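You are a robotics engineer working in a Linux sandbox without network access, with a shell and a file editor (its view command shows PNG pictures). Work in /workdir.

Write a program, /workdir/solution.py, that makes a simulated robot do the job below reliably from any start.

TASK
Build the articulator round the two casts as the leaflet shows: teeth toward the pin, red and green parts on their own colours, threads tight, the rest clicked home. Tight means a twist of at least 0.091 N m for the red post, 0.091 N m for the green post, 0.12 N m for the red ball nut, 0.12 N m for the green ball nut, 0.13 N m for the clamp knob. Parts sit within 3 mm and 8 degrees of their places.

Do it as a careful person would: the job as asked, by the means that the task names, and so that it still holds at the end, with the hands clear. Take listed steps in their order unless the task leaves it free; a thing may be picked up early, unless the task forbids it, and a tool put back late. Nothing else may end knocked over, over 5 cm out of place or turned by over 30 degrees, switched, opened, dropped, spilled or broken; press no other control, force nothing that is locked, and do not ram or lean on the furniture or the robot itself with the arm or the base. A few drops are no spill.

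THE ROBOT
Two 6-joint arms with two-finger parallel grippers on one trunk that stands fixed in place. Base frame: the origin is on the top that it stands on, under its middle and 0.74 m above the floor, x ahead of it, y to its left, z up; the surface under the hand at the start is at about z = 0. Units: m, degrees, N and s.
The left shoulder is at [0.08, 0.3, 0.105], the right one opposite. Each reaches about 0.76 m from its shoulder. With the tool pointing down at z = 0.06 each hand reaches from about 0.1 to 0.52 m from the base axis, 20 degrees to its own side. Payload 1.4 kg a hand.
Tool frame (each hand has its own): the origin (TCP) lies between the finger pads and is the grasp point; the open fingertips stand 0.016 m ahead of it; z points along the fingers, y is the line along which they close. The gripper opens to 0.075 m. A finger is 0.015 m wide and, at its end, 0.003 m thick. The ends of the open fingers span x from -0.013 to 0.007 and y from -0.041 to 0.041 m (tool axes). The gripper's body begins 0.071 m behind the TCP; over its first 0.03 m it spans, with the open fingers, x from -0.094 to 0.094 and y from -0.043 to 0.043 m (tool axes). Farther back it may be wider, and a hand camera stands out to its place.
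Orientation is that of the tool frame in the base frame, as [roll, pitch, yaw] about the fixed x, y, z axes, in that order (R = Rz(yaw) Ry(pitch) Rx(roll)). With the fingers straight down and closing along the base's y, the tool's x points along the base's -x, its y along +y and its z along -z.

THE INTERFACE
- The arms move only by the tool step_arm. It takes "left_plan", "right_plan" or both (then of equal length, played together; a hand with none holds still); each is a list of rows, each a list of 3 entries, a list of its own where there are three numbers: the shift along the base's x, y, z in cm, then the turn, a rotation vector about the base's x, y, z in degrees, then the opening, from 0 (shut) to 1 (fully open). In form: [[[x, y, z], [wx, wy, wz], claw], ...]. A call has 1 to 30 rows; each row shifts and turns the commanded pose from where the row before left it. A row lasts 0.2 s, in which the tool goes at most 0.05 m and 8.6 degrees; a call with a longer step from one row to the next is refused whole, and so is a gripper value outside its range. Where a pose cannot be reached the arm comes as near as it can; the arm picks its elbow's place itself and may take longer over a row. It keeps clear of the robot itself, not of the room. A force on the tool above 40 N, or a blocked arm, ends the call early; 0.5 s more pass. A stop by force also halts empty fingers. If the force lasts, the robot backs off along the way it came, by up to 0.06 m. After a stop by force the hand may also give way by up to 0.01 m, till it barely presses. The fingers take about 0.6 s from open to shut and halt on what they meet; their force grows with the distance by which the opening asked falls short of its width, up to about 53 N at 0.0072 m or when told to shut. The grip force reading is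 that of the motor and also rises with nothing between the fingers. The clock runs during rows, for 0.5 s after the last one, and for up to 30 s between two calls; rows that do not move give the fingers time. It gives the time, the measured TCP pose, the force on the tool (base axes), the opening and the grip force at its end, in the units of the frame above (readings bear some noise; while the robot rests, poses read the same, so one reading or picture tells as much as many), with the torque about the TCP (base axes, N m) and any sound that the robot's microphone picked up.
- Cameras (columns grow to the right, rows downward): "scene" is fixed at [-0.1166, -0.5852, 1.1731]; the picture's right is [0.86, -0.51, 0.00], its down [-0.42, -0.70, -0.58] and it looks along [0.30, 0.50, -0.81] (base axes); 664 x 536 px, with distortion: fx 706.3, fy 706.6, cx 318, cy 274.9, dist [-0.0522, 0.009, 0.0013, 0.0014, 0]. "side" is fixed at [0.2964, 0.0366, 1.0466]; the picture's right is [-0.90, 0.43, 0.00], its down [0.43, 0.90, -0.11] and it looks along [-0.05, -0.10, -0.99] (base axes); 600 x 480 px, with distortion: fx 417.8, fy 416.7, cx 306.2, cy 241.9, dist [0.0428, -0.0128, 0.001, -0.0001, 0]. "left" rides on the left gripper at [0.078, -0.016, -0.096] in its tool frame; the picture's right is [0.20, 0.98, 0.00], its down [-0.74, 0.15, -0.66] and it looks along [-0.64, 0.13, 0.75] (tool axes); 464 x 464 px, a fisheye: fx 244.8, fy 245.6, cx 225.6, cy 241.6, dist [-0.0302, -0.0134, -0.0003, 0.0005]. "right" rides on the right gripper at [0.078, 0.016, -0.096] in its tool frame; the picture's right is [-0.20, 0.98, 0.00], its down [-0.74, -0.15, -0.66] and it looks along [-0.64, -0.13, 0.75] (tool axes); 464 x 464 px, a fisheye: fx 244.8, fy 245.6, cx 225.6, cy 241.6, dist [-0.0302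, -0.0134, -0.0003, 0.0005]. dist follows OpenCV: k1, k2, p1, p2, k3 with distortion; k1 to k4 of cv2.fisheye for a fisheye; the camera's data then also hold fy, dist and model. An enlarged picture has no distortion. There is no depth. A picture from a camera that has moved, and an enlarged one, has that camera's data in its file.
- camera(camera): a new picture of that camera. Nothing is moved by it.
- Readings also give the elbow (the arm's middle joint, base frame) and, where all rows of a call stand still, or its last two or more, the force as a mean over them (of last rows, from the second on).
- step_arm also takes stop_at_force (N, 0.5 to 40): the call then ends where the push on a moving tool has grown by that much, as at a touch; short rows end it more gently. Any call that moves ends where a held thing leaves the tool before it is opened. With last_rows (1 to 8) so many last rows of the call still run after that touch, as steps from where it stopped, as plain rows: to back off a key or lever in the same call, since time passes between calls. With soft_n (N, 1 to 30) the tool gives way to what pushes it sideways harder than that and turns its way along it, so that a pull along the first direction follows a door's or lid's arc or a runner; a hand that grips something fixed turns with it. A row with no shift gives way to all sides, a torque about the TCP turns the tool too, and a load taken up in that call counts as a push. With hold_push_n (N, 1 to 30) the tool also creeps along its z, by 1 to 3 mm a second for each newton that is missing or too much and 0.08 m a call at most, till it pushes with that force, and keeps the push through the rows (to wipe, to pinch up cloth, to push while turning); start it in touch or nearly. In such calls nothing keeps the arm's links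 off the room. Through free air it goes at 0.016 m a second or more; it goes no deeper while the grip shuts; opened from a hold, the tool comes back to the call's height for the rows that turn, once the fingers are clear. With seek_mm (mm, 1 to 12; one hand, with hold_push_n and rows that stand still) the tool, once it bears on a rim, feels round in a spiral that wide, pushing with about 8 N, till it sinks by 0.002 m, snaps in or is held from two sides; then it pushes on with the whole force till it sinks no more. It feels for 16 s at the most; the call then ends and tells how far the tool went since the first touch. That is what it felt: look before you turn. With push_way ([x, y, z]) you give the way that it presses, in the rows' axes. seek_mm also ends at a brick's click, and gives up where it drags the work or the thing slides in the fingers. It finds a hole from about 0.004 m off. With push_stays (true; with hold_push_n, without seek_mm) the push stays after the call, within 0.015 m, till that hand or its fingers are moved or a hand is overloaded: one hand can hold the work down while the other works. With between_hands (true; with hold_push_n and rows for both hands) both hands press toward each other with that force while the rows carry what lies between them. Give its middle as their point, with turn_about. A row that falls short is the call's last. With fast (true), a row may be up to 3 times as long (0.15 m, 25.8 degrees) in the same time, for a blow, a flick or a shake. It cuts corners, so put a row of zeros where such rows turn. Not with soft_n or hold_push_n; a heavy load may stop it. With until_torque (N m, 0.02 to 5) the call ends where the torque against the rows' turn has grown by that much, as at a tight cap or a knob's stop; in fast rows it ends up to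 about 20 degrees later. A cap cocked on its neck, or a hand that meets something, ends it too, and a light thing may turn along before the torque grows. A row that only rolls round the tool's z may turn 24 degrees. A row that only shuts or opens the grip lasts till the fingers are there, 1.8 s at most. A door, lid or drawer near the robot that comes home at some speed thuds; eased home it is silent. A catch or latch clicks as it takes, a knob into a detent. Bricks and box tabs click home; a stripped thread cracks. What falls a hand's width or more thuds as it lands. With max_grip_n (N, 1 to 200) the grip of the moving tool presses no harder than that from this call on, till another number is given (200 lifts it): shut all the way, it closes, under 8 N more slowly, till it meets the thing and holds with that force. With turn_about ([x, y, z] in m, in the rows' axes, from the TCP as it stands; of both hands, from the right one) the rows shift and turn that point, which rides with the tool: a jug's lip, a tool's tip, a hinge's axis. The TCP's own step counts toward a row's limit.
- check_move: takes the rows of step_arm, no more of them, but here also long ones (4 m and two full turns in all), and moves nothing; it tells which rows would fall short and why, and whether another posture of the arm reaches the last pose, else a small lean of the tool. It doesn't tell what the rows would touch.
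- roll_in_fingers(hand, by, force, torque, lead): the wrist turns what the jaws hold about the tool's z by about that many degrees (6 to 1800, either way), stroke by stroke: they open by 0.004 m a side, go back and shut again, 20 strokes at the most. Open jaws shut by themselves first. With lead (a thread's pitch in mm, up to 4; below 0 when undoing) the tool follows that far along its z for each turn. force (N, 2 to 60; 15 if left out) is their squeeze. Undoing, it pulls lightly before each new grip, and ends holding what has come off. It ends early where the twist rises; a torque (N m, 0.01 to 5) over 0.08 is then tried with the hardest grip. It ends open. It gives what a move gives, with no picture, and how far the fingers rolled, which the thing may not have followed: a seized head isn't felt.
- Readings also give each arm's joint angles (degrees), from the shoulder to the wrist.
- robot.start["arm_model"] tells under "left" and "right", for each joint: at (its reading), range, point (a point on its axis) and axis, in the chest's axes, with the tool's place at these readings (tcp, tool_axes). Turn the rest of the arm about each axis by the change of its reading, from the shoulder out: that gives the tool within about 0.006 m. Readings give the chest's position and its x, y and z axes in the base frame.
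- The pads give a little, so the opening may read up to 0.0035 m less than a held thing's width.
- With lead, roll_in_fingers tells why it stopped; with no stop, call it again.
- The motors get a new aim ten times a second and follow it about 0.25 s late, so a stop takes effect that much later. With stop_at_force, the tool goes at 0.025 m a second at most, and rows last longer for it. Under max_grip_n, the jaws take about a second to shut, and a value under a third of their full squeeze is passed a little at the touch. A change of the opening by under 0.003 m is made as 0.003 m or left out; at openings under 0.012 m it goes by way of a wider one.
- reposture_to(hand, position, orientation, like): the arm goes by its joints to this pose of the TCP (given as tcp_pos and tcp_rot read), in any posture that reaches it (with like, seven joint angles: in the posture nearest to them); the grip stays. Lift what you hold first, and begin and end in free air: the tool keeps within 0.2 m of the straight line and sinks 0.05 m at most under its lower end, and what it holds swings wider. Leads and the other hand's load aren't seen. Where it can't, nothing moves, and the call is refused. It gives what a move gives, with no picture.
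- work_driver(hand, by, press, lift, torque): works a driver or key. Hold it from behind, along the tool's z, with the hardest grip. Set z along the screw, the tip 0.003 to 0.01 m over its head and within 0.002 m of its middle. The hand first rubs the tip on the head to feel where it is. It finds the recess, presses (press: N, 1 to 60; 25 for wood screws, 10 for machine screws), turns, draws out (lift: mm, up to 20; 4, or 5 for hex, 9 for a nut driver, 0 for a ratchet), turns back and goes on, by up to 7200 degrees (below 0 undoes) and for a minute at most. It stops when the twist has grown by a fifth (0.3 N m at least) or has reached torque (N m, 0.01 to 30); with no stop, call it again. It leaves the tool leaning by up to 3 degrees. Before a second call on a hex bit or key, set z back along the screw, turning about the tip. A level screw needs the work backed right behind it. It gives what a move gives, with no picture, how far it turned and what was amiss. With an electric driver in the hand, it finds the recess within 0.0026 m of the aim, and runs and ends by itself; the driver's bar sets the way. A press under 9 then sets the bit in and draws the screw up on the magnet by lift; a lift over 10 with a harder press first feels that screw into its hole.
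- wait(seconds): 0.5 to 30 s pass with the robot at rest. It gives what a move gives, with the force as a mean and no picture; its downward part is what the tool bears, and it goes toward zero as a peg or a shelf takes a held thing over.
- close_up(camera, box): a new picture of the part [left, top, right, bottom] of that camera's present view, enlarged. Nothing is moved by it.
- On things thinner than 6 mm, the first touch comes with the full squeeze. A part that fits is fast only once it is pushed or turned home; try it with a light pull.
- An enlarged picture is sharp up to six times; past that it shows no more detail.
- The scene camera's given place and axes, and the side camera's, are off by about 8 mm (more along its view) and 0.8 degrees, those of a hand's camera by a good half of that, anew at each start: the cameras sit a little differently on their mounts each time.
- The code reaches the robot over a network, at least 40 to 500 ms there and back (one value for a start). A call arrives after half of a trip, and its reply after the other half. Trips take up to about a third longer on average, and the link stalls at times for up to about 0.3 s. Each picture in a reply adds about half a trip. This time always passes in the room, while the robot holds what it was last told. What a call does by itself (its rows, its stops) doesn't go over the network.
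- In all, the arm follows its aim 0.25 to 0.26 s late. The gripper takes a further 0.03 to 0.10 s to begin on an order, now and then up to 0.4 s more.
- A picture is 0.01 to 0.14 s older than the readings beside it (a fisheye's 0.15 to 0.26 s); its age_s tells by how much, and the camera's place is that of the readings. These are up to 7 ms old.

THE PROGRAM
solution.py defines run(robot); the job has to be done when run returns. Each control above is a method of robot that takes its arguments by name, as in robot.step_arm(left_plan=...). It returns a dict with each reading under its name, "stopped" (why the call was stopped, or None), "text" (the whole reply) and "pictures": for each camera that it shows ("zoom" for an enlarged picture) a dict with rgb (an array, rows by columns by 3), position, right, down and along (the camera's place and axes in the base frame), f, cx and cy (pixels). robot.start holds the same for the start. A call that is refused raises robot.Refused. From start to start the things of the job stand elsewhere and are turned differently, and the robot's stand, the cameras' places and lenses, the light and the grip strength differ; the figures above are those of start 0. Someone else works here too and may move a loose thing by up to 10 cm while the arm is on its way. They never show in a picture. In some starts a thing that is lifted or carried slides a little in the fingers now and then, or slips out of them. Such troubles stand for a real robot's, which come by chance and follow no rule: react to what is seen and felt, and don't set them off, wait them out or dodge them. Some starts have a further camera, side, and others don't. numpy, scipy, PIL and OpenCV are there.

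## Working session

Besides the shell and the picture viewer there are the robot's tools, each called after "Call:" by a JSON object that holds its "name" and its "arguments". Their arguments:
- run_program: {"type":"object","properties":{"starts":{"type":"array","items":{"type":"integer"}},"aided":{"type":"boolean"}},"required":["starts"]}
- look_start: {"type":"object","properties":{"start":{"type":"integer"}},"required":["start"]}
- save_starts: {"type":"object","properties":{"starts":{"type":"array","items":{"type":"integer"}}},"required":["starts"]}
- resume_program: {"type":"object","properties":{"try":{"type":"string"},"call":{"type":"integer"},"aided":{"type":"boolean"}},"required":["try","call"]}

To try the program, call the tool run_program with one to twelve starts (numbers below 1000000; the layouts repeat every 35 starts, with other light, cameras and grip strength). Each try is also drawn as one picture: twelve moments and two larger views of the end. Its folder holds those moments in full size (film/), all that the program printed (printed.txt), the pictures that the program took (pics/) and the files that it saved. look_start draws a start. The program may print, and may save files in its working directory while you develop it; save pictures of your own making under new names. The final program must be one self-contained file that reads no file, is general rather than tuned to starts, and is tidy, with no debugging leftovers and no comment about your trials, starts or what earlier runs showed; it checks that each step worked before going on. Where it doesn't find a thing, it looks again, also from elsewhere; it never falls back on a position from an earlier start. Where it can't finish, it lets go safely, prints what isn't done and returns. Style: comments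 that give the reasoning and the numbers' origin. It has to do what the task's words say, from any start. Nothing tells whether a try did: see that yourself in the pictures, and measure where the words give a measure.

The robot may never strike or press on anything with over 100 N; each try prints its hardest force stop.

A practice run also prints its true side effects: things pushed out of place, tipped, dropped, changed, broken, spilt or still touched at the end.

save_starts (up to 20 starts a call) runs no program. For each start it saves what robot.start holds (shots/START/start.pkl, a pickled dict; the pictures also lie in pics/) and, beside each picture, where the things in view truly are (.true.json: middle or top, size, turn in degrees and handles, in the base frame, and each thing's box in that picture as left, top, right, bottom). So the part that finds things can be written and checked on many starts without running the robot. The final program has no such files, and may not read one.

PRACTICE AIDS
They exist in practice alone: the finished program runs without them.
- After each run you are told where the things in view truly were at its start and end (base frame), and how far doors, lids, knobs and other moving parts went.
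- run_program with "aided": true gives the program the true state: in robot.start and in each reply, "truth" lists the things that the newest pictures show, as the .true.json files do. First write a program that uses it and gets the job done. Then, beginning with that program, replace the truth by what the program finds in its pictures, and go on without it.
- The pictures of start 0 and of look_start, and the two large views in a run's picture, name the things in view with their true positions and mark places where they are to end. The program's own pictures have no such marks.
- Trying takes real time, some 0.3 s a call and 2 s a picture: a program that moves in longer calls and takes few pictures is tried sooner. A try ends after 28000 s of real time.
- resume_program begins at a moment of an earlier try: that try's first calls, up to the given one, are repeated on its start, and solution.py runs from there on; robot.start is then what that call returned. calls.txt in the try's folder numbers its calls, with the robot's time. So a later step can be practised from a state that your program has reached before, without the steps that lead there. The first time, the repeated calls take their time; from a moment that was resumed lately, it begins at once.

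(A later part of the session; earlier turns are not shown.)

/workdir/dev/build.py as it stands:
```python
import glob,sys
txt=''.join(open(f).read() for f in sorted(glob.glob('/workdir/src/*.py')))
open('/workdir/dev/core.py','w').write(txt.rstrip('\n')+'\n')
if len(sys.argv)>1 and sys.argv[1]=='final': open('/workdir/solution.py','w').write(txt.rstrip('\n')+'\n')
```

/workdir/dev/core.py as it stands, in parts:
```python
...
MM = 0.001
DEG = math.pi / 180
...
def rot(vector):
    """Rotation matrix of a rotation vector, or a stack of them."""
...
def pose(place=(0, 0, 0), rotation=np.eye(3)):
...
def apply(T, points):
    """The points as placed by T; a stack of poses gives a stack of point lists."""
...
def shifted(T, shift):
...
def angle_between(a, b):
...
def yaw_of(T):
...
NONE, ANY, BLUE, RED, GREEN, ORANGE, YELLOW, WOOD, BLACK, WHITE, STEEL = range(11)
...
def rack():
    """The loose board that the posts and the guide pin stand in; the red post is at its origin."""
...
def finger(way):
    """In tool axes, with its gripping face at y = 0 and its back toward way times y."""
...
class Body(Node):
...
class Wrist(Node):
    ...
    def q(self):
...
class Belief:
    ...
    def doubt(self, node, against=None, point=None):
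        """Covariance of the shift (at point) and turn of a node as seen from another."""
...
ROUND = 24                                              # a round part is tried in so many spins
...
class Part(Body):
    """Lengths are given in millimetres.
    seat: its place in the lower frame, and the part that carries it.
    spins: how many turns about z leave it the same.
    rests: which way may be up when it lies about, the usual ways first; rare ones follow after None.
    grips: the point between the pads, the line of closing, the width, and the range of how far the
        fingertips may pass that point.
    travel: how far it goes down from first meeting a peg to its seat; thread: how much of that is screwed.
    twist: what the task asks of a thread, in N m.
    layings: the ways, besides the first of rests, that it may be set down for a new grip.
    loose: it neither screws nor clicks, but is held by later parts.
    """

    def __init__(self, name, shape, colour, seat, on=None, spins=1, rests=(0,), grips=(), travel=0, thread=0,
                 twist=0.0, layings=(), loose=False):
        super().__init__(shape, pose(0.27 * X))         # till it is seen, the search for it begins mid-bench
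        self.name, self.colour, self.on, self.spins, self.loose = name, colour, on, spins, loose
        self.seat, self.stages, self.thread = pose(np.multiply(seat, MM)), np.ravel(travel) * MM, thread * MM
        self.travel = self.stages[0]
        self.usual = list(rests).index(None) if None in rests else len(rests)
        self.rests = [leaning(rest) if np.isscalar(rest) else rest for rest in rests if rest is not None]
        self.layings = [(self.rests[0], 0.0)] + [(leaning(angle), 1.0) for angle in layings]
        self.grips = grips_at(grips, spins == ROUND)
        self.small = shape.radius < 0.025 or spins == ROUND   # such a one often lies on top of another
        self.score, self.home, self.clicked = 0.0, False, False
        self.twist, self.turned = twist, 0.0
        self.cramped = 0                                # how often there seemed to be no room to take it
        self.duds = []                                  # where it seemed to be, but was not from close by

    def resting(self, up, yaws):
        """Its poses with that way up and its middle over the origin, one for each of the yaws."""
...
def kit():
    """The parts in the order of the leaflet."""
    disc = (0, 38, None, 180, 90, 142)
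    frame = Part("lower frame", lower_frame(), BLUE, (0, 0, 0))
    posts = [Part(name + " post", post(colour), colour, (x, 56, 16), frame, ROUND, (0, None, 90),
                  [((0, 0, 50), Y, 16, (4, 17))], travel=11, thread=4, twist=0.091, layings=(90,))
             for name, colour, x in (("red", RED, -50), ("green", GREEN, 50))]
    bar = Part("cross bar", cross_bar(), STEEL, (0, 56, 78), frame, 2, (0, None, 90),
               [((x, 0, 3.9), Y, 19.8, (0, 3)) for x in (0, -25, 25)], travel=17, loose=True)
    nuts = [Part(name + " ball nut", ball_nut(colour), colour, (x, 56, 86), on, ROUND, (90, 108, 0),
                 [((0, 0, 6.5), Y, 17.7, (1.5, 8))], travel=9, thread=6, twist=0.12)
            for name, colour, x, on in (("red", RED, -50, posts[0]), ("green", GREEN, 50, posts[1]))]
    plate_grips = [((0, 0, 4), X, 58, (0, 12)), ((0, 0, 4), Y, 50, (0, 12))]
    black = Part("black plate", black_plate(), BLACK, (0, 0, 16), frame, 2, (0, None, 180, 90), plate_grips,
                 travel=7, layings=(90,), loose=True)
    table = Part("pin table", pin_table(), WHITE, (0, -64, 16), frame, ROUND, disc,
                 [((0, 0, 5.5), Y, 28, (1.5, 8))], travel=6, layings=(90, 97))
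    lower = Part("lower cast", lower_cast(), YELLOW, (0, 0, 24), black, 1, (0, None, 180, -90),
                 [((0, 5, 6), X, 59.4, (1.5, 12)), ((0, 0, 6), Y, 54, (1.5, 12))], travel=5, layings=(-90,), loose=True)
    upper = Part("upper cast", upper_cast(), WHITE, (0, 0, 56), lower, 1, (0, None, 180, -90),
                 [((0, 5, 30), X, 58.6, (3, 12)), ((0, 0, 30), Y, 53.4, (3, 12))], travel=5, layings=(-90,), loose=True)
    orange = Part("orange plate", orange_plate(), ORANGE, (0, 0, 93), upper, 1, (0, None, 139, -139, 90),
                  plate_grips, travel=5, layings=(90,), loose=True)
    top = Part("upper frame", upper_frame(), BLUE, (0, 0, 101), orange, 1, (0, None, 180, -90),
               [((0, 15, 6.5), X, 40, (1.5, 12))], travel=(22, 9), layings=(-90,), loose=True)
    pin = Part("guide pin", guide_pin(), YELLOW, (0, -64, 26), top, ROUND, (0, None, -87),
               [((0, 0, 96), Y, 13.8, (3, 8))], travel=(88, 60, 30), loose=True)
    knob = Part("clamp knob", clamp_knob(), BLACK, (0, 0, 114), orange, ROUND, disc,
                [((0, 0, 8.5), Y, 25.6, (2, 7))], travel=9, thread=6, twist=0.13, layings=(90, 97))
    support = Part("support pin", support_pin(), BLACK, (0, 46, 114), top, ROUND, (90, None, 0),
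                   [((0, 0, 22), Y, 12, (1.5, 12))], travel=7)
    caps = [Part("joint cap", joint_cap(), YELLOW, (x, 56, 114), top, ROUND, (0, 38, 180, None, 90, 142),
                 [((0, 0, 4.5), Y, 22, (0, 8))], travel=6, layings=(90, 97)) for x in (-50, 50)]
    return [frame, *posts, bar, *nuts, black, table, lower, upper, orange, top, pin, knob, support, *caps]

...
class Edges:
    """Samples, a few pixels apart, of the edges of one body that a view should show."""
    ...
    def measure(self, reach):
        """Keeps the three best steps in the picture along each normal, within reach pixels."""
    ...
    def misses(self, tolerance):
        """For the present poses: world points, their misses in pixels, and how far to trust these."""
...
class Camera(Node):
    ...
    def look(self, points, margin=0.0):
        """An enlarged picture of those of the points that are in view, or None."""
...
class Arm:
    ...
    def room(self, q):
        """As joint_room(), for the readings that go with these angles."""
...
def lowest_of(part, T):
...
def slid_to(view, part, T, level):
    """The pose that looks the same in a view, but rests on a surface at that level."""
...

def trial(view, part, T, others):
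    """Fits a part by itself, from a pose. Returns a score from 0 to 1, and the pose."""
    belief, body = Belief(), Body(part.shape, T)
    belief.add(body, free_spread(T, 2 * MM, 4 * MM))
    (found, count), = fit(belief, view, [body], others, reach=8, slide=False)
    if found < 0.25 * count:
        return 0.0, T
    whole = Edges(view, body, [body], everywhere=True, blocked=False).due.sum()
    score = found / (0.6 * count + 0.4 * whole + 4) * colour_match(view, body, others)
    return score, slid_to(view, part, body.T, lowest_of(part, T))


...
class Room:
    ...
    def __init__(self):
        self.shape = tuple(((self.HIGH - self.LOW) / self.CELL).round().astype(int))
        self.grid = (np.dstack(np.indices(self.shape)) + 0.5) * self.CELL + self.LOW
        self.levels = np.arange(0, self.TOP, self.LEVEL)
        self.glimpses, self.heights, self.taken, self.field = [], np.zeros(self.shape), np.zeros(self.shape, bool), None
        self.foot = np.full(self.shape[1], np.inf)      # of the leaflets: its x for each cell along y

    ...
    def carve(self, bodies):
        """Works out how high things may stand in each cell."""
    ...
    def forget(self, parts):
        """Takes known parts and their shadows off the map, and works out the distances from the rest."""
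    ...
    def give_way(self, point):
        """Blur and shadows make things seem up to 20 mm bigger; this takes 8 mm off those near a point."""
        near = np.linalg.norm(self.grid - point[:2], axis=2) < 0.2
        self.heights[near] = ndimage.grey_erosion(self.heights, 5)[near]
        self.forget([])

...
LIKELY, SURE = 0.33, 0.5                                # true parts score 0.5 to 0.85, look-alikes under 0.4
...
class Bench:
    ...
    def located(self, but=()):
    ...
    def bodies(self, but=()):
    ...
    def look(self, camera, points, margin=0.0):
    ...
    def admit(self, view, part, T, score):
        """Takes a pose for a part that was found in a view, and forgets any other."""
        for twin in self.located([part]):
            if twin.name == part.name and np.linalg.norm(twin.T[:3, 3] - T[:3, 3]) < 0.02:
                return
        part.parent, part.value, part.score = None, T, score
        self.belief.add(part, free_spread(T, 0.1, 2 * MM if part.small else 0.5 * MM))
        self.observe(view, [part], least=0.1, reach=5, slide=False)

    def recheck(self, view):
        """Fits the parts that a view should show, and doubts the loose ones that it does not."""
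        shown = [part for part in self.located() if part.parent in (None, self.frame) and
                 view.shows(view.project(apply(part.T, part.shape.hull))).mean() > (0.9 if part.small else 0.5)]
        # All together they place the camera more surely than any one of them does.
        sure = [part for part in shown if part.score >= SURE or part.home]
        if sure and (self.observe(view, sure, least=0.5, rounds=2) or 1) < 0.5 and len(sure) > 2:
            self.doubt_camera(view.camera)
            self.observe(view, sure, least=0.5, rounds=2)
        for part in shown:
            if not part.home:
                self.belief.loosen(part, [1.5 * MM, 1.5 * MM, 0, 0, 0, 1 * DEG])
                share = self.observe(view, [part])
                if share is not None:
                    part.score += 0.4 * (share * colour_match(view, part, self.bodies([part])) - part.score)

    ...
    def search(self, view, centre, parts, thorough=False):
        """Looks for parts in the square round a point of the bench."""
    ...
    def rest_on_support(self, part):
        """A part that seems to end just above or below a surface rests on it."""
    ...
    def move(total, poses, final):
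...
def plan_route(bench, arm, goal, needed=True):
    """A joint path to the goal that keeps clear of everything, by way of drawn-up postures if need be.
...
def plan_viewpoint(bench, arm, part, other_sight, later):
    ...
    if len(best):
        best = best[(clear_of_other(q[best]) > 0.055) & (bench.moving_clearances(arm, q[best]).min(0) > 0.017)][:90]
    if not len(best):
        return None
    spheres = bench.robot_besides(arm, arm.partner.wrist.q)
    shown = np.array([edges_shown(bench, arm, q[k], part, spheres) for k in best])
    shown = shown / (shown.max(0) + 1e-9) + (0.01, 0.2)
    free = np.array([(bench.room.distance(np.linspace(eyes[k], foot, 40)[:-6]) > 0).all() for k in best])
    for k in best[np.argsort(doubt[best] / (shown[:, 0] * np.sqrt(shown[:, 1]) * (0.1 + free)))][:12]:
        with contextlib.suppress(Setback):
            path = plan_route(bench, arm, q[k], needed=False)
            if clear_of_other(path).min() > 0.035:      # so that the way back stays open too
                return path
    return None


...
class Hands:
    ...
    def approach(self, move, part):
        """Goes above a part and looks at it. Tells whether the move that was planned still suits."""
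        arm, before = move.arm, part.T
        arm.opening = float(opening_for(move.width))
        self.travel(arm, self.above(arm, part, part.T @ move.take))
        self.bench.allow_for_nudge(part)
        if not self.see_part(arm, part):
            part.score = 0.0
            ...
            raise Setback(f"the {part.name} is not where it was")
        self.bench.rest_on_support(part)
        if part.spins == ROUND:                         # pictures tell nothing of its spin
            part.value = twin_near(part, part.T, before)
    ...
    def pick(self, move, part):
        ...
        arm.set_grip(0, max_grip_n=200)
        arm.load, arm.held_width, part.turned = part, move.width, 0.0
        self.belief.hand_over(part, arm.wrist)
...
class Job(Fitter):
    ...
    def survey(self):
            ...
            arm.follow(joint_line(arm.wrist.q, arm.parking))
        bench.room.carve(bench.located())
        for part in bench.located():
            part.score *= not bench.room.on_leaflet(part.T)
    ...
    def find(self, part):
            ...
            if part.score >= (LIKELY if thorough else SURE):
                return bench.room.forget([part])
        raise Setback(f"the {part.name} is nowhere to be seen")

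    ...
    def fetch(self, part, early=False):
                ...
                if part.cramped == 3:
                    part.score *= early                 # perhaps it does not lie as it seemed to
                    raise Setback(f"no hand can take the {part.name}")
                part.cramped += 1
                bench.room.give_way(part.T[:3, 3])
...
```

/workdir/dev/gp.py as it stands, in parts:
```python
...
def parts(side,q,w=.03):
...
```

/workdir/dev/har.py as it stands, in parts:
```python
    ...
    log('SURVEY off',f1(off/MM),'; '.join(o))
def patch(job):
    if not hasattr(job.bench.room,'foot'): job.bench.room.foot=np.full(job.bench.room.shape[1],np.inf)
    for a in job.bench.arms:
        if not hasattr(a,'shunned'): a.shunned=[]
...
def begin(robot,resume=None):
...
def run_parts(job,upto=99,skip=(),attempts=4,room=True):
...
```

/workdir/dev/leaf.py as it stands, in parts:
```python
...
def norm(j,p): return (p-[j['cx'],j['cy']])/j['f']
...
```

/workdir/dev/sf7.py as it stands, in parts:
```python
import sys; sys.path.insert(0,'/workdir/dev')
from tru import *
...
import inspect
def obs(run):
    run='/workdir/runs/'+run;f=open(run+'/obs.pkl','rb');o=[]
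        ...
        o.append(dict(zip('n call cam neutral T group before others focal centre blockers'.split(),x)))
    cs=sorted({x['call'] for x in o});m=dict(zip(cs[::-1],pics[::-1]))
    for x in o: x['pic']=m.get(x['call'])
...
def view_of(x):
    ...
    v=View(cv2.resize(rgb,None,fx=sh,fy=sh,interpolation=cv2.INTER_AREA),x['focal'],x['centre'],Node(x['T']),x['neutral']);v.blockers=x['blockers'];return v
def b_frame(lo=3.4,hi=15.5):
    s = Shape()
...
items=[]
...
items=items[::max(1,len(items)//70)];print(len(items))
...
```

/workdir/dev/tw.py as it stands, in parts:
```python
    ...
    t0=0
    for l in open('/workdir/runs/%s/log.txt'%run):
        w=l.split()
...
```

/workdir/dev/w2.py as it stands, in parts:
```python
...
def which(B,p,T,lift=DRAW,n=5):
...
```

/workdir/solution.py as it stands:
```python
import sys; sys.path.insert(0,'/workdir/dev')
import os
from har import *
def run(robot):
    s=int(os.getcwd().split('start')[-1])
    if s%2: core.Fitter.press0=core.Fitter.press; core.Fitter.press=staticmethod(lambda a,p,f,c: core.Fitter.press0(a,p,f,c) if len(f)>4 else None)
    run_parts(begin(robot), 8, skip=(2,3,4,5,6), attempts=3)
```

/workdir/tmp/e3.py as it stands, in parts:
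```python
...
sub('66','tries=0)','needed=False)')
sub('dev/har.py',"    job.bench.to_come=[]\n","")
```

```bash
cd /workdir; cat > tmp/e4.py <<'E'
import sys;sys.path.insert(0,'/workdir/dev'); from ed import *
sub('60','''def trial(view, part, T, others):''','''def look_alikes(view, part):
    """The poses that a part's present one is mistaken for from afar: turned about, or either side up."""
    middle = apply(part.T, part.shape.middle)
    turns = yaw_of(part.T) + np.array([0, math.pi][:1 + (part.spins == 1)])
    poses = [T for up in part.rests if abs(up[2]) > 0.999 and up @ part.T[2, :3] < 0.99 for T in part.resting(up, turns)]
    if part.spins == 1 or part.T[2, 2] ** 2 < 0.99:
        poses.append(pose(rotation=rot(Z * math.pi)) @ part.T)
    return [slid_to(view, part, shifted(T, middle - apply(T, part.shape.middle)), lowest_of(part, part.T)) for T in poses]


def trial(view, part, T, others):''')
E
python3 tmp/e4.py; python3 dev/build.py; cd dev; sed -n 41,200p sf7.py | grep -n "__main__" ; cat > rc.py <<'E'
import sys; sys.path.insert(0,'/workdir/dev')
from tru import *
import re
src=open('/workdir/dev/sf7.py').read();exec(src[src.index('def obs('):src.index('def b_frame')])
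K={p.name:p for p in kit()};K['rack']=Part('rack',rack(),WOOD,(0,0,0))
def others(x):
    o=[];w=-1
    for n,T in x['others']:
        if n=='finger': o.append(Body(FI[w],T));w=-w
        elif n in K: o.append(Body(K[n].shape,T))
    return o
FI={w:finger(w) for w in(-1,1)}
res={}
for run in sys.argv[1:]:
    O={x['n']:x for x in obs(run)};L=open('/workdir/runs/%s/log.txt'%run).read().split('\n')
    for i,l in enumerate(L):
        if re.search(r' plan .*final',l):
            m=next((re.search(r'see#(\d+)',k) for k in L[i:i+6] if 'see#' in k),None)
            if not m: continue
            x=O[int(m[1])];n,T=x['group'][0];p=K[n];p.value=T;v=view_of(x);ot=others(x)
            t0=time.time();s0,_=trial(v,p,T,ot);alt=[trial(v,p,A,ot) for A in look_alikes(v,p)]
            res.setdefault(n,[]).append('%s#%d t%.0f %.2f'%(run[-2:],x['n'],angle_between(T[:3,2],Z)/DEG,s0)+''.join(' %s%.2f/%.0f'%('**' if s>s0 else '',s,angle_between(A[:3,2],Z)/DEG) for s,A in alt if s>s0-.2))
for n,r in res.items(): print(n,'|',' | '.join(r))
print(time.time()-t0)
E
python3 rc.py 030_start{0,3,8,11,13,20,22} 031_start{2,6}
```

```text
Traceback (most recent call last):
  File "/workdir/dev/rc.py", line 20, in <module>
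    x=O[int(m[1])];n,T=x['group'][0];p=K[n];p.value=T;v=view_of(x);ot=others(x)
                                                        ~~~~~~~^^^
  File "<string>", line 14, in view_of
AssertionError: (np.float64(1.740837367538491), 1)
```

```bash
cd /workdir/runs; for r in 030_start0 030_start13 031_start2; do grep -c close_up $r/calls.txt; ls $r/pics/*_zoom.png | wc -l; ls $r/pics/*_zoom.png | sort -t/ -k3 -n | sed -n '1p;$p'; tail -1 $r/calls.txt; done; head -3 030_start0/calls.txt; df -h /workdir | tail -1
```

```text
684
684
030_start0/pics/001_zoom.png
030_start0/pics/2493_zoom.png
2435 3845.7 s camera
224
224
030_start13/pics/001_zoom.png
030_start13/pics/840_zoom.png
795 1205.1 s step_arm
149
149
031_start2/pics/001_zoom.png
031_start2/pics/440_zoom.png
412 562.1 s step_arm
1 0.5 s close_up
2 5.9 s step_arm
3 6.3 s close_up
/dev/vda        252G  7.3G   74G   9% /
```

```bash
cd /workdir/dev; sed -i "s/    cs=sorted({x\['call'\] for x in o});m=dict(zip(cs\[::-1\],pics\[::-1\]))/    cs=sorted({x['call'] for x in o});m=dict(zip(calls,pics)) if set(cs)<=set(calls) else dict(zip(cs[::-1],pics[::-1]))/" sf7.py; sed -i 's/v=view_of(x);ot=others(x)/ot=others(x)\n            try: v=view_of(x)\n            except AssertionError: print("skip",run,x["n"]);continue/' rc.py; python3 rc.py 030_start{0,3,8,11,13,20,22} 031_start{2,6} | cut -c1-900
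```

```text
red post | t0#1 t0 0.70 | t3#1 t0 0.66 | t3#55 t0 0.46 | t3#209 t3 0.47 | 11#1 t0 0.72 | 13#1 t0 0.68 | t2#7 t0 0.70 | t6#1 t0 0.64
green post | t0#61 t0 0.36 | 11#60 t0 0.61 | 13#58 t0 0.49
cross bar | t0#119 t0 0.62 | 11#115 t1 0.61 | 13#116 t1 0.58
red ball nut | t0#159 t93 0.50 | t0#165 t90 0.67 | t0#166 t90 0.67 | t0#167 t90 0.72 | 11#154 t95 0.54 | 13#155 t90 0.66 | 13#156 t89 0.69
green ball nut | t0#254 t90 0.59 | t0#260 t89 0.67 | 11#205 t95 0.65 | 11#212 t90 0.64
black plate | t0#318 t1 0.17 **0.20/180 | t0#324 t1 0.73 | t8#1 t1 0.00 0.00/180 | t8#19 t1 0.29 0.26/179 | 11#277 t0 0.21 0.13/180 | 20#1 t1 0.57 | 22#1 t1 0.70 **0.77/180
pin table | t0#366 t0 0.76 **0.83/180 | t8#57 t0 0.79 **0.79/180 | 11#306 t30 0.37 **0.77/0 **0.84/180 **0.50/22 | 11#310 t0 0.59 0.54/180 | 20#155 t0 0.67 0.59/180 | 22#28 t28 0.68 | t2#47 t42 0.49 | t2#62 t0 0.73 0.65/180 | t6#54 t1 0.00 0.00/180 | t6#59 t0 0.26 0.15/180
lower cast | t0#394 t1 0.47 | t0#401 t0 0.58 | t0#410 t0 0.50 | t8#92 t0 0.59 | 11#336 t1 0.39 | 20#185 t0 0.66 | 22#67 t0 0.56
upper cast | t0#448 t0 0.51 | t0#449 t0 0.54 | t0#497 t1 0.43 | t8#131 t1 0.44 | 11#376 t0 0.66 | 11#420 t3 0.45 | 22#107 t1 0.66 | 22#151 t0 0.50
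orange plate | t0#548 t0 0.75 0.69/0 | t8#170 t1 0.75 0.70/0 | 22#202 t0 0.75 0.72/0
upper frame | t0#579 t0 0.59 0.56/180 | t8#203 t0 0.67 0.58/180 | 22#250 t0 0.61 0.58/179 | 22#317 t11 0.00 0.00/0 0.00/0 0.00/180 0.00/180 0.00/11
guide pin | t0#633 t0 0.63 | t8#273 t0 0.59 | t8#351 t2 0.57
clamp knob | t0#720 t0 0.65 0.49/180 | 11#523 t0 0.71 0.55/180
support pin | t0#804 t89 0.65 | t2#1 t89 0.72
joint cap | t0#842 t0 0.79 0.64/180 | t0#877 t42 0.74
0.07729530334472656
```

```bash
cd /workdir; sed -n '/^class View/,/^def catch/p' src/40_view.py; grep -n "def spot" -A12 src/30_shape.py; grep -n "def overlay" -A22 dev/dbg.py
```

```text
class View:
    """A picture without distortion. It is of use till its camera is next moved."""

    def __init__(self, rgb, focal, centre, camera, neutral, blur=0.7):
        self.focal, self.centre, self.camera = focal, np.asarray(centre, float), camera
        self.size = np.array(rgb.shape[1::-1])
        self.image = cv2.GaussianBlur(rgb.astype(np.float32), (0, 0), blur) / np.float32(neutral)
        self.maps, self.valid, self.blockers = {}, None, np.zeros((0, 4))

    @property
    def T(self):
        return self.camera.T

    def project(self, points):
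        local = apply(inv(self.T), points)
        return self.centre + self.focal * local[..., :2] / np.maximum(local[..., 2:], 1e-3)

    def rays(self, pixels):
        """Directions through pixels, scaled to unit depth."""
        flat = (np.asarray(pixels) - self.centre) / self.focal
        return np.concatenate([flat, np.ones_like(flat[..., :1])], -1) @ self.T[:3, :3].T

    def on_level(self, pixels, z):
        rays, eye = self.rays(pixels), self.T[:3, 3]
        return eye + rays * ((z - eye[2]) / np.minimum(rays[..., 2:], -1e-6))

    def shows(self, pixels, border=3):
        return ((pixels >= border) & (pixels < self.size - 1 - border)).all(-1)

    def unblocked(self, points):
        return in_sight(self.T[:3, 3], points, self.blockers)

    def likeness(self, colour):
        """How well each pixel suits a colour class, from 0 to 1."""
        if "hsv" not in self.maps:
            hue, saturation, value = cv2.split(cv2.cvtColor(self.image, cv2.COLOR_RGB2HSV))
            # Grain gives dark pixels a false colour, so their saturation counts for less.
            self.maps["hsv"] = hue, saturation * value / (value + 10), value
        if colour not in self.maps:
            hue, saturation, value = self.maps["hsv"]
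            if colour in PAINTS:
                middle, width, least = PAINTS[colour]
                off = np.abs((hue - middle + 180) % 360 - 180)
                like = ramp(off, 1.5 * width, 0.8 * width) * ramp(saturation, 0.7 * least, 1.3 * least)
            elif colour == BLACK:                       # it may shine nearly as bright as the bench
                like = ramp(saturation, 0.34, 0.18) * ramp(value / np.percentile(value[::4, ::4], 80), 1.0, 0.65)
            elif colour in (WHITE, STEEL):              # the thin shadow beside a part is much darker
                like = ramp(saturation, 0.34, 0.18) * ramp(value / (cv2.blur(value, (31, 31)) + 1), 0.33, 0.55)
            else:
                like = np.ones_like(hue)
            self.maps[colour] = like.astype(np.float32)
        return self.maps[colour]

    def shade(self):
        """Brightness against that of the bench nearby."""
        if "shade" not in self.maps:
            self.likeness(ANY)
            _, saturation, value = self.maps["hsv"]
            coarse, grey = value[::8, ::8], saturation[::8, ::8] < 0.15
            level = np.median(coarse[grey]) if grey.any() else 128.0
            local = ndimage.median_filter(np.where(grey & (coarse > 0.45 * level), coarse, level), 15)
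            self.maps["shade"] = value / (cv2.resize(local.astype(np.float32), value.shape[::-1]) + 1)
        return self.maps["shade"]

    def face_likeness(self, colour):
        """As likeness(), but stricter on black and white: it is for the middle of a face."""
        if colour == BLACK:
            return self.likeness(colour) * ramp(self.shade(), 0.9, 0.7)
        if colour == WHITE:
            return self.likeness(colour) * ramp(self.shade(), 0.6, 0.95)
        return self.likeness(colour)

    def plain_edges(self):
        """The pixels of edges that have no paint beside them."""
        if "plain" not in self.maps:
            grey = cv2.GaussianBlur(self.image.mean(2), (0, 0), 1.0)
            slope = cv2.magnitude(cv2.Sobel(grey, -1, 1, 0), cv2.Sobel(grey, -1, 0, 1)) / 4 / (grey + 30)
            self.maps["plain"] = ramp(slope, 0.04, 0.08) * cv2.erode(self.likeness(STEEL) + self.likeness(BLACK),
                                                                     np.ones((5, 5))).clip(0, 1)
        return self.maps["plain"]

    def steps(self, colour, lone, shrink):
        """For a coarse search: 16 maps, one for each direction, of how well a place suits an edge that
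        has the colour in that direction and, if lone, not in the other. They are shrunk by a factor."""
        def shrunk(image):
            return cv2.resize(image, None, fx=1 / shrink, fy=1 / shrink, interpolation=cv2.INTER_AREA)
        if ("slopes", shrink) not in self.maps:
            image = shrunk(self.image)
            du, dv = (cv2.Sobel(image, -1, 1 - k, k) / 4 / (image.mean(2, keepdims=True) + 30) for k in (0, 1))
            uu, uv, vv = (du * du).sum(2), (du * dv).sum(2), (dv * dv).sum(2)
            squares = [c * c * uu + 2 * c * s * uv + s * s * vv for c, s in circle(1, 16)[:8].tolist()]
            self.maps["slopes", shrink] = [square / (square + 0.09 ** 2) * ramp(square / (uu + vv + 1e-9), 0.6, 0.9)
                                           for square in squares]
        if (colour, lone, shrink) not in self.maps:
            like, maps = shrunk(self.likeness(colour)), []
            for k, (c, s) in enumerate(circle(1.6, 16)):
                ahead, behind = (cv2.warpAffine(like, np.array([[1, 0, -g * c], [0, 1, -g * s]]), like.shape[::-1])
                                 for g in (1, -1))
                suits = self.maps["slopes", shrink][k % 8] * (0.15 + 0.85 * ahead)
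                if lone and colour in PAINTS:
                    suits *= 1 - 0.7 * behind
                maps.append(cv2.GaussianBlur(cv2.dilate(suits, np.ones((3, 3))), (3, 3), 0.8))
            self.maps[colour, lone, shrink] = (np.array(maps) * 255).astype(np.uint8)
        return self.maps[colour, lone, shrink]


def first_hit(bodies, eye, rays):
    """Depth, colour class and body number of what each ray meets first."""
    depth = np.full(len(rays), np.inf)
    colour, number = np.full(len(rays), NONE), np.full(len(rays), -1)
    directions = unit(rays)
    for n, body in enumerate(bodies):
        T, shape = body.T, body.shape
        middle = apply(T, shape.middle) - eye
        near = np.flatnonzero(middle @ middle - (directions @ middle) ** 2 < shape.radius ** 2)
        if len(near):
            t, piece = shape.cast((eye - T[:3, 3]) @ T[:3, :3], rays[near] @ T[:3, :3])
            nearer = t < depth[near]
            which = near[nearer]
            depth[which], colour[which], number[which] = t[nearer], shape.colours[piece[nearer]], n
    return depth, colour, number


class Edges:
    """Samples, a few pixels apart, of the edges of one body that a view should show."""

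    BESIDE = 2.5                                        # px: past the blur of an edge

    def __init__(self, view, body, bodies, spacing=5.0, everywhere=False, blocked=True):
        self.view, self.body, self.swell = view, body, 0.0
        T, camera = body.T, view.T
        eye = camera[:3, 3]
        points, tangents = body.shape.outline((eye - T[:3, 3]) @ T[:3, :3])
        world = apply(T, points)
        pixels = view.project(world)
        along = view.project(world + tangents @ T[:3, :3].T * EDGE_STEP * MM) - pixels
        length = np.linalg.norm(along, axis=1)
        depth = (world - eye) @ camera[:3, 2]
        self.scale = view.focal / max(depth.mean(), 0.05)           # pixels to the metre
        keep = np.diff(np.floor(np.cumsum(np.minimum(length, spacing)) / spacing), prepend=0) > 0
        keep = np.flatnonzero(keep & (view.shows(pixels) | everywhere) & (depth > 0.02))
        met = first_hit(bodies, eye, view.rays(pixels[keep]))[0]
        keep = keep[(met > depth[keep] - 0.7 * MM) & (view.unblocked(world[keep]) if blocked else True)]
        self.points, self.pixels = points[keep], pixels[keep]
        self.normals = unit(along[keep][:, ::-1] * (1, -1))
        beside = np.r_[self.pixels - self.BESIDE * self.normals, self.pixels + self.BESIDE * self.normals]
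        met, colour, number = (a.reshape(2, -1) for a in first_hit(bodies, eye, view.rays(beside)))
        self.colours = colour
        # Where only the shading changes, the light may well hide the edge.
        jump, own = np.diff(np.minimum(met, 9), axis=0)[0], 1.0 * (number == bodies.index(body))
        self.plain = (colour[0] != colour[1]) | (np.abs(jump) > 6 * MM)
        self.outward = np.where(own[0] != own[1], own[0] - own[1], np.sign(jump) * (np.abs(jump) > 3 * MM))
        self.due = np.where(self.plain, 1.0, 0.25).astype(np.float32)

    def slide(self, shifts, shrink):
        """How well the edges suit the picture when moved by each of the shifts (in shrunk pixels)."""
        painted = np.isin(self.colours, list(PAINTS)) * 2 + (self.colours > ANY)
        side = (painted[1] >= painted[0]).astype(int)
        colours, lone = np.maximum(self.colours[side, np.arange(len(side))], ANY), self.colours[0] != self.colours[1]
        toward = self.normals * (2 * side - 1)[:, None]
        direction = np.round(np.arctan2(toward[:, 1], toward[:, 0]) * 8 / math.pi).astype(int) % 16
        places = np.round((self.pixels + 0.5) / shrink - 0.5).astype(int)
        total = np.zeros(len(shifts), np.float32)
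        for colour, alone in set(zip(colours.tolist(), lone.tolist())):
            rows, maps = (colours == colour) & (lone == alone), self.view.steps(colour, alone, shrink)
            u, v = ((places[rows, k, None] + shifts[:, k]).clip(0, maps.shape[2 - k] - 1) for k in (0, 1))
            total += self.due[rows] @ maps[direction[rows, None], v, u]
        return total / (255 * max(self.due.sum(), 1))

    def measure(self, reach):
        """Keeps the three best steps in the picture along each normal, within reach pixels."""
        view, count = self.view, len(self.points)
        if not count:
            self.offsets = self.quality = np.zeros((0, 3))
            return
        steps = np.arange(-reach - 2, reach + 3)
        u, v = (self.pixels[:, k, None] + self.normals[:, k, None] * steps for k in (0, 1))
        du, dv = -1.5 * self.normals[:, 1:], 1.5 * self.normals[:, :1]
        before, profile, after = (sample(view.image, u + k * du, v + k * dv) for k in (-1, 0, 1))
        sideways = np.linalg.norm(after - before, axis=2)[:, 1:-1] * 2 / 3
        profile = (before + profile + after) / 3
        slope = np.linalg.norm(profile[:, 2:] - profile[:, :-2], axis=2)
        contrast = slope / (profile[:, 1:-1].mean(2) + 30)
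        quality = contrast ** 2 / (contrast ** 2 + 0.09 ** 2)       # grain alone gives about 0.03
        quality *= ramp(sideways / (slope + 1e-6), 1.0, 0.45)
        u, v = u[:, 1:-1], v[:, 1:-1]
        for side, sign in ((0, -1), (1, 1)):
            du, dv = (sign * self.BESIDE * self.normals[:, k, None] for k in (0, 1))
            own, other = self.colours[side], self.colours[1 - side]
            for colour in set(own.tolist()) - {NONE, ANY}:
                rows = own == colour
                # Seen at a glancing angle, as near an outline, paint shines grey; so look farther in too.
                near, *far = (sample(view.likeness(colour), (u + k * du)[rows], (v + k * dv)[rows])
                              for k in (1, 3, max(3, 2 * MM * self.scale / self.BESIDE)))
                quality[rows] *= 0.15 + 0.85 * np.maximum(near, 0.7 * np.maximum(*far))
                rows &= other == NONE
                if colour in PAINTS and rows.any():                 # an outline has that paint on one side only
                    quality[rows] *= 1 - 0.7 * sample(view.likeness(colour), (u - du)[rows], (v - dv)[rows])
        left, here, right = slope[:, :-2], slope[:, 1:-1], slope[:, 2:]
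        quality = quality[:, 1:-1] * ((here >= left) & (here > right))
        offsets = steps[2:-2] + 0.5 * (right - left) / np.maximum(2 * here - left - right, 1e-6)
        best = np.argsort(-quality * np.exp(-0.5 * (steps[2:-2] / reach) ** 2), 1)[:, :3]
        self.quality = np.take_along_axis(quality, best, 1)
        self.offsets = np.take_along_axis(offsets, best, 1).clip(-reach - 1, reach + 1)

    def misses(self, tolerance):
        """For the present poses: world points, their misses in pixels, and how far to trust these."""
        world = apply(self.body.T, self.points)
        moved = ((self.view.project(world) - self.pixels) * self.normals).sum(1)
        misses = self.offsets - moved[:, None]
        trust = self.quality / (1 + ((misses - self.swell) / tolerance) ** 2) ** 2
        best = trust.argmax(1)[:, None]
        return world, np.take_along_axis(misses, best, 1)[:, 0], np.take_along_axis(trust, best, 1)[:, 0]

    def support(self, tolerance=2.0):
        """How much of the edges that must show was found, and how much there is of them."""
        return self.due @ self.misses(tolerance)[2], self.due.sum()

    def equations(self, tolerance):
        """Normal equations for a twist of the body against the camera."""
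        world, miss, trust = self.misses(tolerance)
        camera = self.view.T
        local = apply(inv(camera), world)
        scale = self.view.focal / local[:, 2]
        across = (self.normals * local[:, :2]).sum(1) / local[:, 2]
        gradient = (np.c_[self.normals, -across] * scale[:, None]) @ camera[:3, :3].T
        # Blur and the shapes' own errors make a body seem some 0.3 mm fatter or longer than it is, which
        # must not be taken for its being nearer. These two unknowns are eliminated again at the end.
        spokes = world - world.mean(0)
        swelling = np.c_[self.outward * scale, (gradient * spokes).sum(1) / (spokes.std(0).max() + MM)] * 0.3 * MM
        rows = np.c_[gradient, np.cross(world, gradient), swelling]
        # Rounded corners and the shapes' own errors are alike all along an edge, so a sample counts as
        # good to a pixel or 0.25 mm at best, and no body for more than 60 samples.
        weight = trust * np.where(self.plain, 1, 0.6)
        weight /= max(1, weight.sum() / 60) * np.maximum(max(1, 0.5 * tolerance), 0.25 * MM * scale) ** 2
        matrix, pull = (rows.T * weight) @ rows, (rows.T * weight) @ miss
        solver = np.linalg.inv(matrix[6:, 6:] + np.eye(2))
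        self.swell = swelling @ (solver @ pull[6:]).clip(-1.5, 1.5)[:, None]
        return matrix[:6, :6] - matrix[:6, 6:] @ solver @ matrix[6:, :6], pull[:6] - matrix[:6, 6:] @ solver @ pull[6:]


def square_of(reach, step=1):
    line = np.arange(-(reach // step), reach // step + 1) * step
    return np.stack(np.meshgrid(line, line), -1).reshape(-1, 2)


def catch(belief, view, group, bodies):
87:    def spot(self, radius, z, at=(0, 0), colour=ANY):
88-        """A painted disc or the mouth of a hole in a level face."""
89-        self.ring(radius, z, at)
90-        self.piece(np.vstack([at_height(circle(radius, 12) + at, z + d) for d in (-0.05, 0.05)]), colour)
91-
92-    def include(self, other, shift):
93-        """Adds a finished shape, shifted by so many metres."""
94-        x, y, z = shift
95-        self.points.append((other.points + shift) / MM)
96-        self.tangents.append(other.tangents)
97-        self.cones += list((other.cones + (x, y, 0, z, 0, z)) / MM)
98-        self.balls += list((other.balls + (x, y, z, 0)) / MM)
99-        for corners, colour in zip(other.corners, other.colours):
7:def overlay(view,sought,others=(),scale=2,text=None):
8-    im=cv2.resize(np.clip(255*(view.image.clip(0,255)/255)**0.8,0,255).astype(np.uint8)[...,::-1],None,fx=scale,fy=scale,interpolation=cv2.INTER_CUBIC)
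9-    bodies=list(sought)+[b for b in others if b not in sought]
10-    for b in sought:
11-        e=Edges(view,b,bodies,4.0);e.measure(3)
12-        if not len(e.points): continue
13-        tr=e.misses(2.0)[2]
14-        for p,t,pl in zip(e.pixels,tr,e.plain):
15-            c=(0,255,0) if t>0.4 else ((0,0,255) if pl else (0,200,255))
16-            cv2.circle(im,tuple(int(round(x*8)) for x in (p+0.5)*scale-0.5),8,c,-1,cv2.LINE_AA,3)
17-    if text: cv2.putText(im,text,(3,16),0,0.55,(0,0,0),3);cv2.putText(im,text,(3,16),0,0.55,(255,255,255),1)
18-    return im
19-def sheet(ims,cols,path='/workdir/tmp/m.png',size=None):
20-    if size: ims=[cv2.resize(i,None,fx=size/max(i.shape[:2]),fy=size/max(i.shape[:2]),interpolation=cv2.INTER_AREA) for i in ims]
21-    h=max(i.shape[0] for i in ims);w=max(i.shape[1] for i in ims)
22-    ims=[cv2.copyMakeBorder(i,0,h-i.shape[0],0,w-i.shape[1],0) for i in ims]
23-    while len(ims)%cols: ims.append(ims[0]*0)
24-    cv2.imwrite(path,np.vstack([np.hstack(ims[i:i+cols]) for i in range(0,len(ims),cols)]))
25-def nominal_mount(side):
26-    g=1 if side=='right' else -1
27-    u,_,v=np.linalg.svd(np.array([[-g*0.2029,0.9792,0],[-0.7385,-g*0.1531,-0.6567],[-0.643,-g*0.1332,0.7542]]).T)
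28-    return pose([0.0783,g*0.0162,-0.0963],u@v)
```

```bash
cd /workdir; cat > tmp/e5.py <<'E'
import sys;sys.path.insert(0,'/workdir/dev'); from ed import *
sub('dev/rc.py',"            t0=time.time()","            if n not in MK: continue\n            t0=time.time()")
sub('dev/rc.py',"res={}","""res={}
MK={'black plate':((0,0,11),17),'orange plate':((0,-17,12),6),'pin table':((0,0,0),5.5),'joint cap':((0,0,0),5.5),'clamp knob':((0,0,0),5.5)}
def mk(v,p,T,ot):
    b=Body(p.shape,T);e=Edges(v,b,[b]+ot,2.);e.measure(3);c,r=MK[p.name]
    if not len(e.points): return -1
    near=np.linalg.norm(e.points/MM-c,axis=1)<r
    return e.misses(2.)[2][near].mean() if near.sum()>5 else -1""")
sub('dev/rc.py',"s0,_=trial","s0,T=trial")
sub('dev/rc.py',"""angle_between(T[:3,2],Z)/DEG,s0)+''.join(' %s%.2f/%.0f'%('**' if s>s0 else '',s,angle_between(A[:3,2],Z)/DEG)""","""angle_between(T[:3,2],Z)/DEG,s0)+'(%.2f)'%mk(v,p,T,ot)+''.join(' %s%.2f/%.0f(%.2f)'%('**' if s>s0 else '',s,angle_between(A[:3,2],Z)/DEG,mk(v,p,A,ot))""")
E
python3 tmp/e5.py; cd dev; python3 rc.py 030_start{0,3,8,11,13,20,22} 031_start{1,2,4,5,6,7,9,10,14} 028_start{0,8,20} 2>&1 | cut -c1-1500
```

```text
black plate | t0#318 t1 0.17(0.58) **0.20/180(-1.00) | t0#324 t1 0.73(0.45) | t8#1 t1 0.00(0.02) 0.00/180(-1.00) | t8#19 t1 0.29(0.57) 0.26/179(-1.00) | 11#277 t1 0.21(0.52) 0.13/180(-1.00) | 20#1 t1 0.57(0.63) | 22#1 t0 0.70(0.51) **0.77/180(-1.00) | t0#1 t1 0.00(0.10) 0.00/180(-1.00) | t8#1 t1 0.69(0.52) | 20#1 t1 0.60(0.61)
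pin table | t0#366 t0 0.76(-1.00) **0.83/180(0.00) | t8#57 t0 0.79(-1.00) **0.79/180(0.00) | 11#306 t19 0.37(-1.00) **0.77/0(-1.00) **0.84/180(0.01) **0.50/22(-1.00) | 11#310 t0 0.59(-1.00) 0.54/180(0.00) | 20#155 t0 0.67(-1.00) 0.59/180(0.02) | 22#28 t28 0.68(-1.00) | t1#59 t0 0.72(-1.00) **0.76/180(0.01) | t2#47 t41 0.49(-1.00) | t2#62 t0 0.73(-1.00) 0.65/180(0.01) | t4#40 t0 0.71(-1.00) **0.71/180(0.01) | t5#63 t2 0.60(-1.00) **0.66/180(0.01) | t6#54 t1 0.00(-1.00) 0.00/180(0.02) | t6#59 t0 0.26(-1.00) 0.15/180(0.11) | t7#56 t0 0.70(-1.00) **0.70/180(0.00) | t9#53 t0 0.75(-1.00) **0.82/180(0.00) | 10#59 t0 0.63(-1.00) **0.70/180(0.01) | 14#56 t0 0.74(-1.00) **0.83/180(0.01) | t8#243 t0 0.73(-1.00) **0.78/180(0.00) | t8#287 t1 0.54(-1.00) **0.58/180(0.06) | 20#36 t0 0.68(-1.00) **0.79/180(0.01)
orange plate | t0#548 t0 0.75(0.41) 0.69/0(0.00) | t8#170 t1 0.75(0.43) 0.70/0(0.00) | 22#202 t1 0.75(0.41) 0.72/0(0.00)
clamp knob | t0#720 t0 0.65(-1.00) 0.49/180(0.03) | 11#523 t0 0.71(-1.00) 0.55/180(0.14)
joint cap | t0#842 t0 0.79(-1.00) 0.64/180(0.09) | t0#877 t46 0.74(-1.00)
0.0931692123413086
```

```bash
cd /workdir; cat > tmp/e6.py <<'E'
import sys;sys.path.insert(0,'/workdir/dev'); from ed import *
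sub('60','''def trial(view, part, T, others):''','''def mark_shown(view, part, T, others):
    """How well the edges of a part's mark show: 0.4 or more where it is, and under 0.15 where it is not."""
    body = Body(part.shape, T)
    edges = Edges(view, body, [body, *others], 2.0)
    near = np.linalg.norm(edges.points / MM - part.mark[:3], axis=1) < part.mark[3]
    if near.sum() < 6:
        return 0.25
    edges.measure(3)
    return edges.misses(2.0)[2][near].mean()


def trial(view, part, T, others):''')
sub('38','''    loose: it neither screws nor clicks, but is held by later parts.
''','''    loose: it neither screws nor clicks, but is held by later parts.
    mark: a sphere round the feature that tells which way it lies, where its outline does not.
''')
sub('38','layings=(), loose=False):','layings=(), loose=False, mark=None):')
sub('38','self.twist, self.turned = twist, 0.0','self.mark, self.twist, self.turned = mark, twist, 0.0')
sub('38','disc = (0, 38, None, 180, 90, 142)','disc, hole = (0, 38, None, 180, 90, 142), (0, 0, 0, 5.5)')
sub('38','travel=7, layings=(90,), loose=True)','travel=7, layings=(90,), loose=True, mark=(0, 0, 11, 17))')
sub('38','(1.5, 8))], travel=6, layings=(90, 97))','(1.5, 8))], travel=6, layings=(90, 97), mark=hole)')
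sub('38','travel=5, layings=(90,), loose=True)','travel=5, layings=(90,), loose=True, mark=(0, -17, 12, 6))')
sub('38','travel=(22, 9), layings=(-90,), loose=True)','travel=(22, 9), layings=(-90,), loose=True,\n               mark=(0, 46, 17, 6))')
sub('38','twist=0.13, layings=(90, 97))','twist=0.13, layings=(90, 97), mark=hole)')
sub('38','travel=6, layings=(90, 97)) for x','travel=6, layings=(90, 97), mark=hole) for x')
sub('64','''    def recheck(self, view):''','''    def reconsider(self, camera, part):
        """Takes a near look at a part that might be lying another way than it seemed to."""
        view = part.mark and self.look(camera, apply(part.T, part.shape.hull), 0.012)
        if view:
            others = self.bodies([part])
            trials = [trial(view, part, T, others) for T in [part.T] + look_alikes(view, part)]
            worth = [score and score + mark_shown(view, part, T, others) for score, T in trials]
            if max(worth) > max(worth[0] + 0.1, 0.25 + LIKELY):
                self.admit(view, part, trials[np.argmax(worth)][1], part.score)

    def turn_rack(self):
        """Its board looks the same either way round; the red post tells which end is which."""
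        middle = self.rack.shape.middle
        turned = self.rack.T @ pose(middle, rot(Z * math.pi)) @ pose(-middle)
        if self.parts[1].score >= LIKELY and np.linalg.norm((turned - self.parts[1].T)[:2, 3]) < 0.02:
            self.rack.value = turned

    def recheck(self, view):''')
sub('64','''        part.parent, part.value, part.score = None, T, score
''','''        part.cramped *= np.linalg.norm((T - part.T)[:3, 3]) < 0.02
        part.parent, part.value, part.score = None, T, score
''')
sub('70','''        self.bench.rest_on_support(part)
        if part.spins == ROUND: ''','''        self.bench.reconsider(arm.camera, part)
        self.bench.rest_on_support(part)
        if part.spins == ROUND: ''')
sub('70','part.turned = part, move.width, 0.0','part.turned, part.cramped = part, move.width, 0.0, 0')
sub('80','''                return bench.room.forget([part])
''','''                bench.reconsider(arm.camera, part)
                return bench.room.forget([part])
''')
sub('80','''        bench.room.carve(bench.located())
''','''        bench.turn_rack()
        bench.room.carve(bench.located())
''')
sub('80','''                    part.score *= early                 # perhaps it does not lie as it seemed to
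''','''                    part.score *= early                 # perhaps it does not lie as it seemed to
                    part.duds.append(part.T[:3, 3])
''')
sub('62','''        near = np.linalg.norm(self.grid - point[:2], axis=2) < 0.2
''','''        near = (np.linalg.norm(self.grid - point[:2], axis=2) < 0.2) & (self.yields < 3)
        self.yields += near
''')
sub('62','''        self.foot = np.full(''','''        self.yields = np.zeros(self.shape, np.uint8)    # how often each cell has been made to give way
        self.foot = np.full(''')
sub('66','''    for k in best[np.argsort(doubt[best] / (shown[:, 0] * np.sqrt(shown[:, 1]) * (0.1 + free)))][:12]:
        with contextlib.suppress(Setback):
            path = plan_route(bench, arm, q[k], needed=False)''','''    best = best[np.argsort(doubt[best] / (shown[:, 0] * np.sqrt(shown[:, 1]) * (0.1 + free)))]
    for k, needed in [(k, False) for k in best[:12]] + [(k, True) for k in best[:4]]:
        with contextlib.suppress(Setback):
            path = plan_route(bench, arm, q[k], needed)''')
sub('dev/har.py',"def patch(job):\n","def patch(job):\n    if not hasattr(job.bench.room,'yields'): job.bench.room.yields=np.zeros(job.bench.room.shape,np.uint8);job.bench.turn_rack()\n")
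E
python3 tmp/e6.py; python3 dev/build.py; cd dev; grep -n "middle" ../src/30_shape.py | head; (python3 p2.py 031_start{1,10}/ck_01 &  python3 p2.py 031_start14/ck_01; wait); python3 sv.py 031_start10/ck_01
```

```text
118:        self.middle = (self.low + self.high) / 2
119:        self.radius = np.linalg.norm(self.hull - self.middle, axis=1).max()
125:    def middle_of(self, colour):
031_start14/ck_01 47s black plate L* t7>7,shy-5,R t0>0,v35/32 | lower cast L* t9>7,R t0>0,v41/85 | guide pin R t30>30,v50/37
031_start1/ck_01 58s red post R t0>0,v40/85,r200/0 | green post R t0>0,v45/80,r200/0 | upper cast R t0>0,v41/96 | guide pin R t23>22,v51/45 | clamp knob gw,gw,gw,!NONE,l200/0
031_start10/ck_01 53s green post R t0>0,v36/23,l200/0 | lower cast L* t6>7,shy-16,shy-13,L t0>0 | joint cap gw,R* t35>8,R t37>52
031_start10/ck_01 ['joint cap 0.53 tilt 47/0']
```

```bash
cd /workdir; cat > solution.py <<'E'
import sys; sys.path.insert(0,'/workdir/dev')
from har import *
def run(robot):
    run_parts(begin(robot), 99, attempts=6)
E
pgrep -fa "free -m" | head -2; tail -1 tmp/mem.log; cp dev/core.py tmp/core_032.py
```

```text
21:32 559
```

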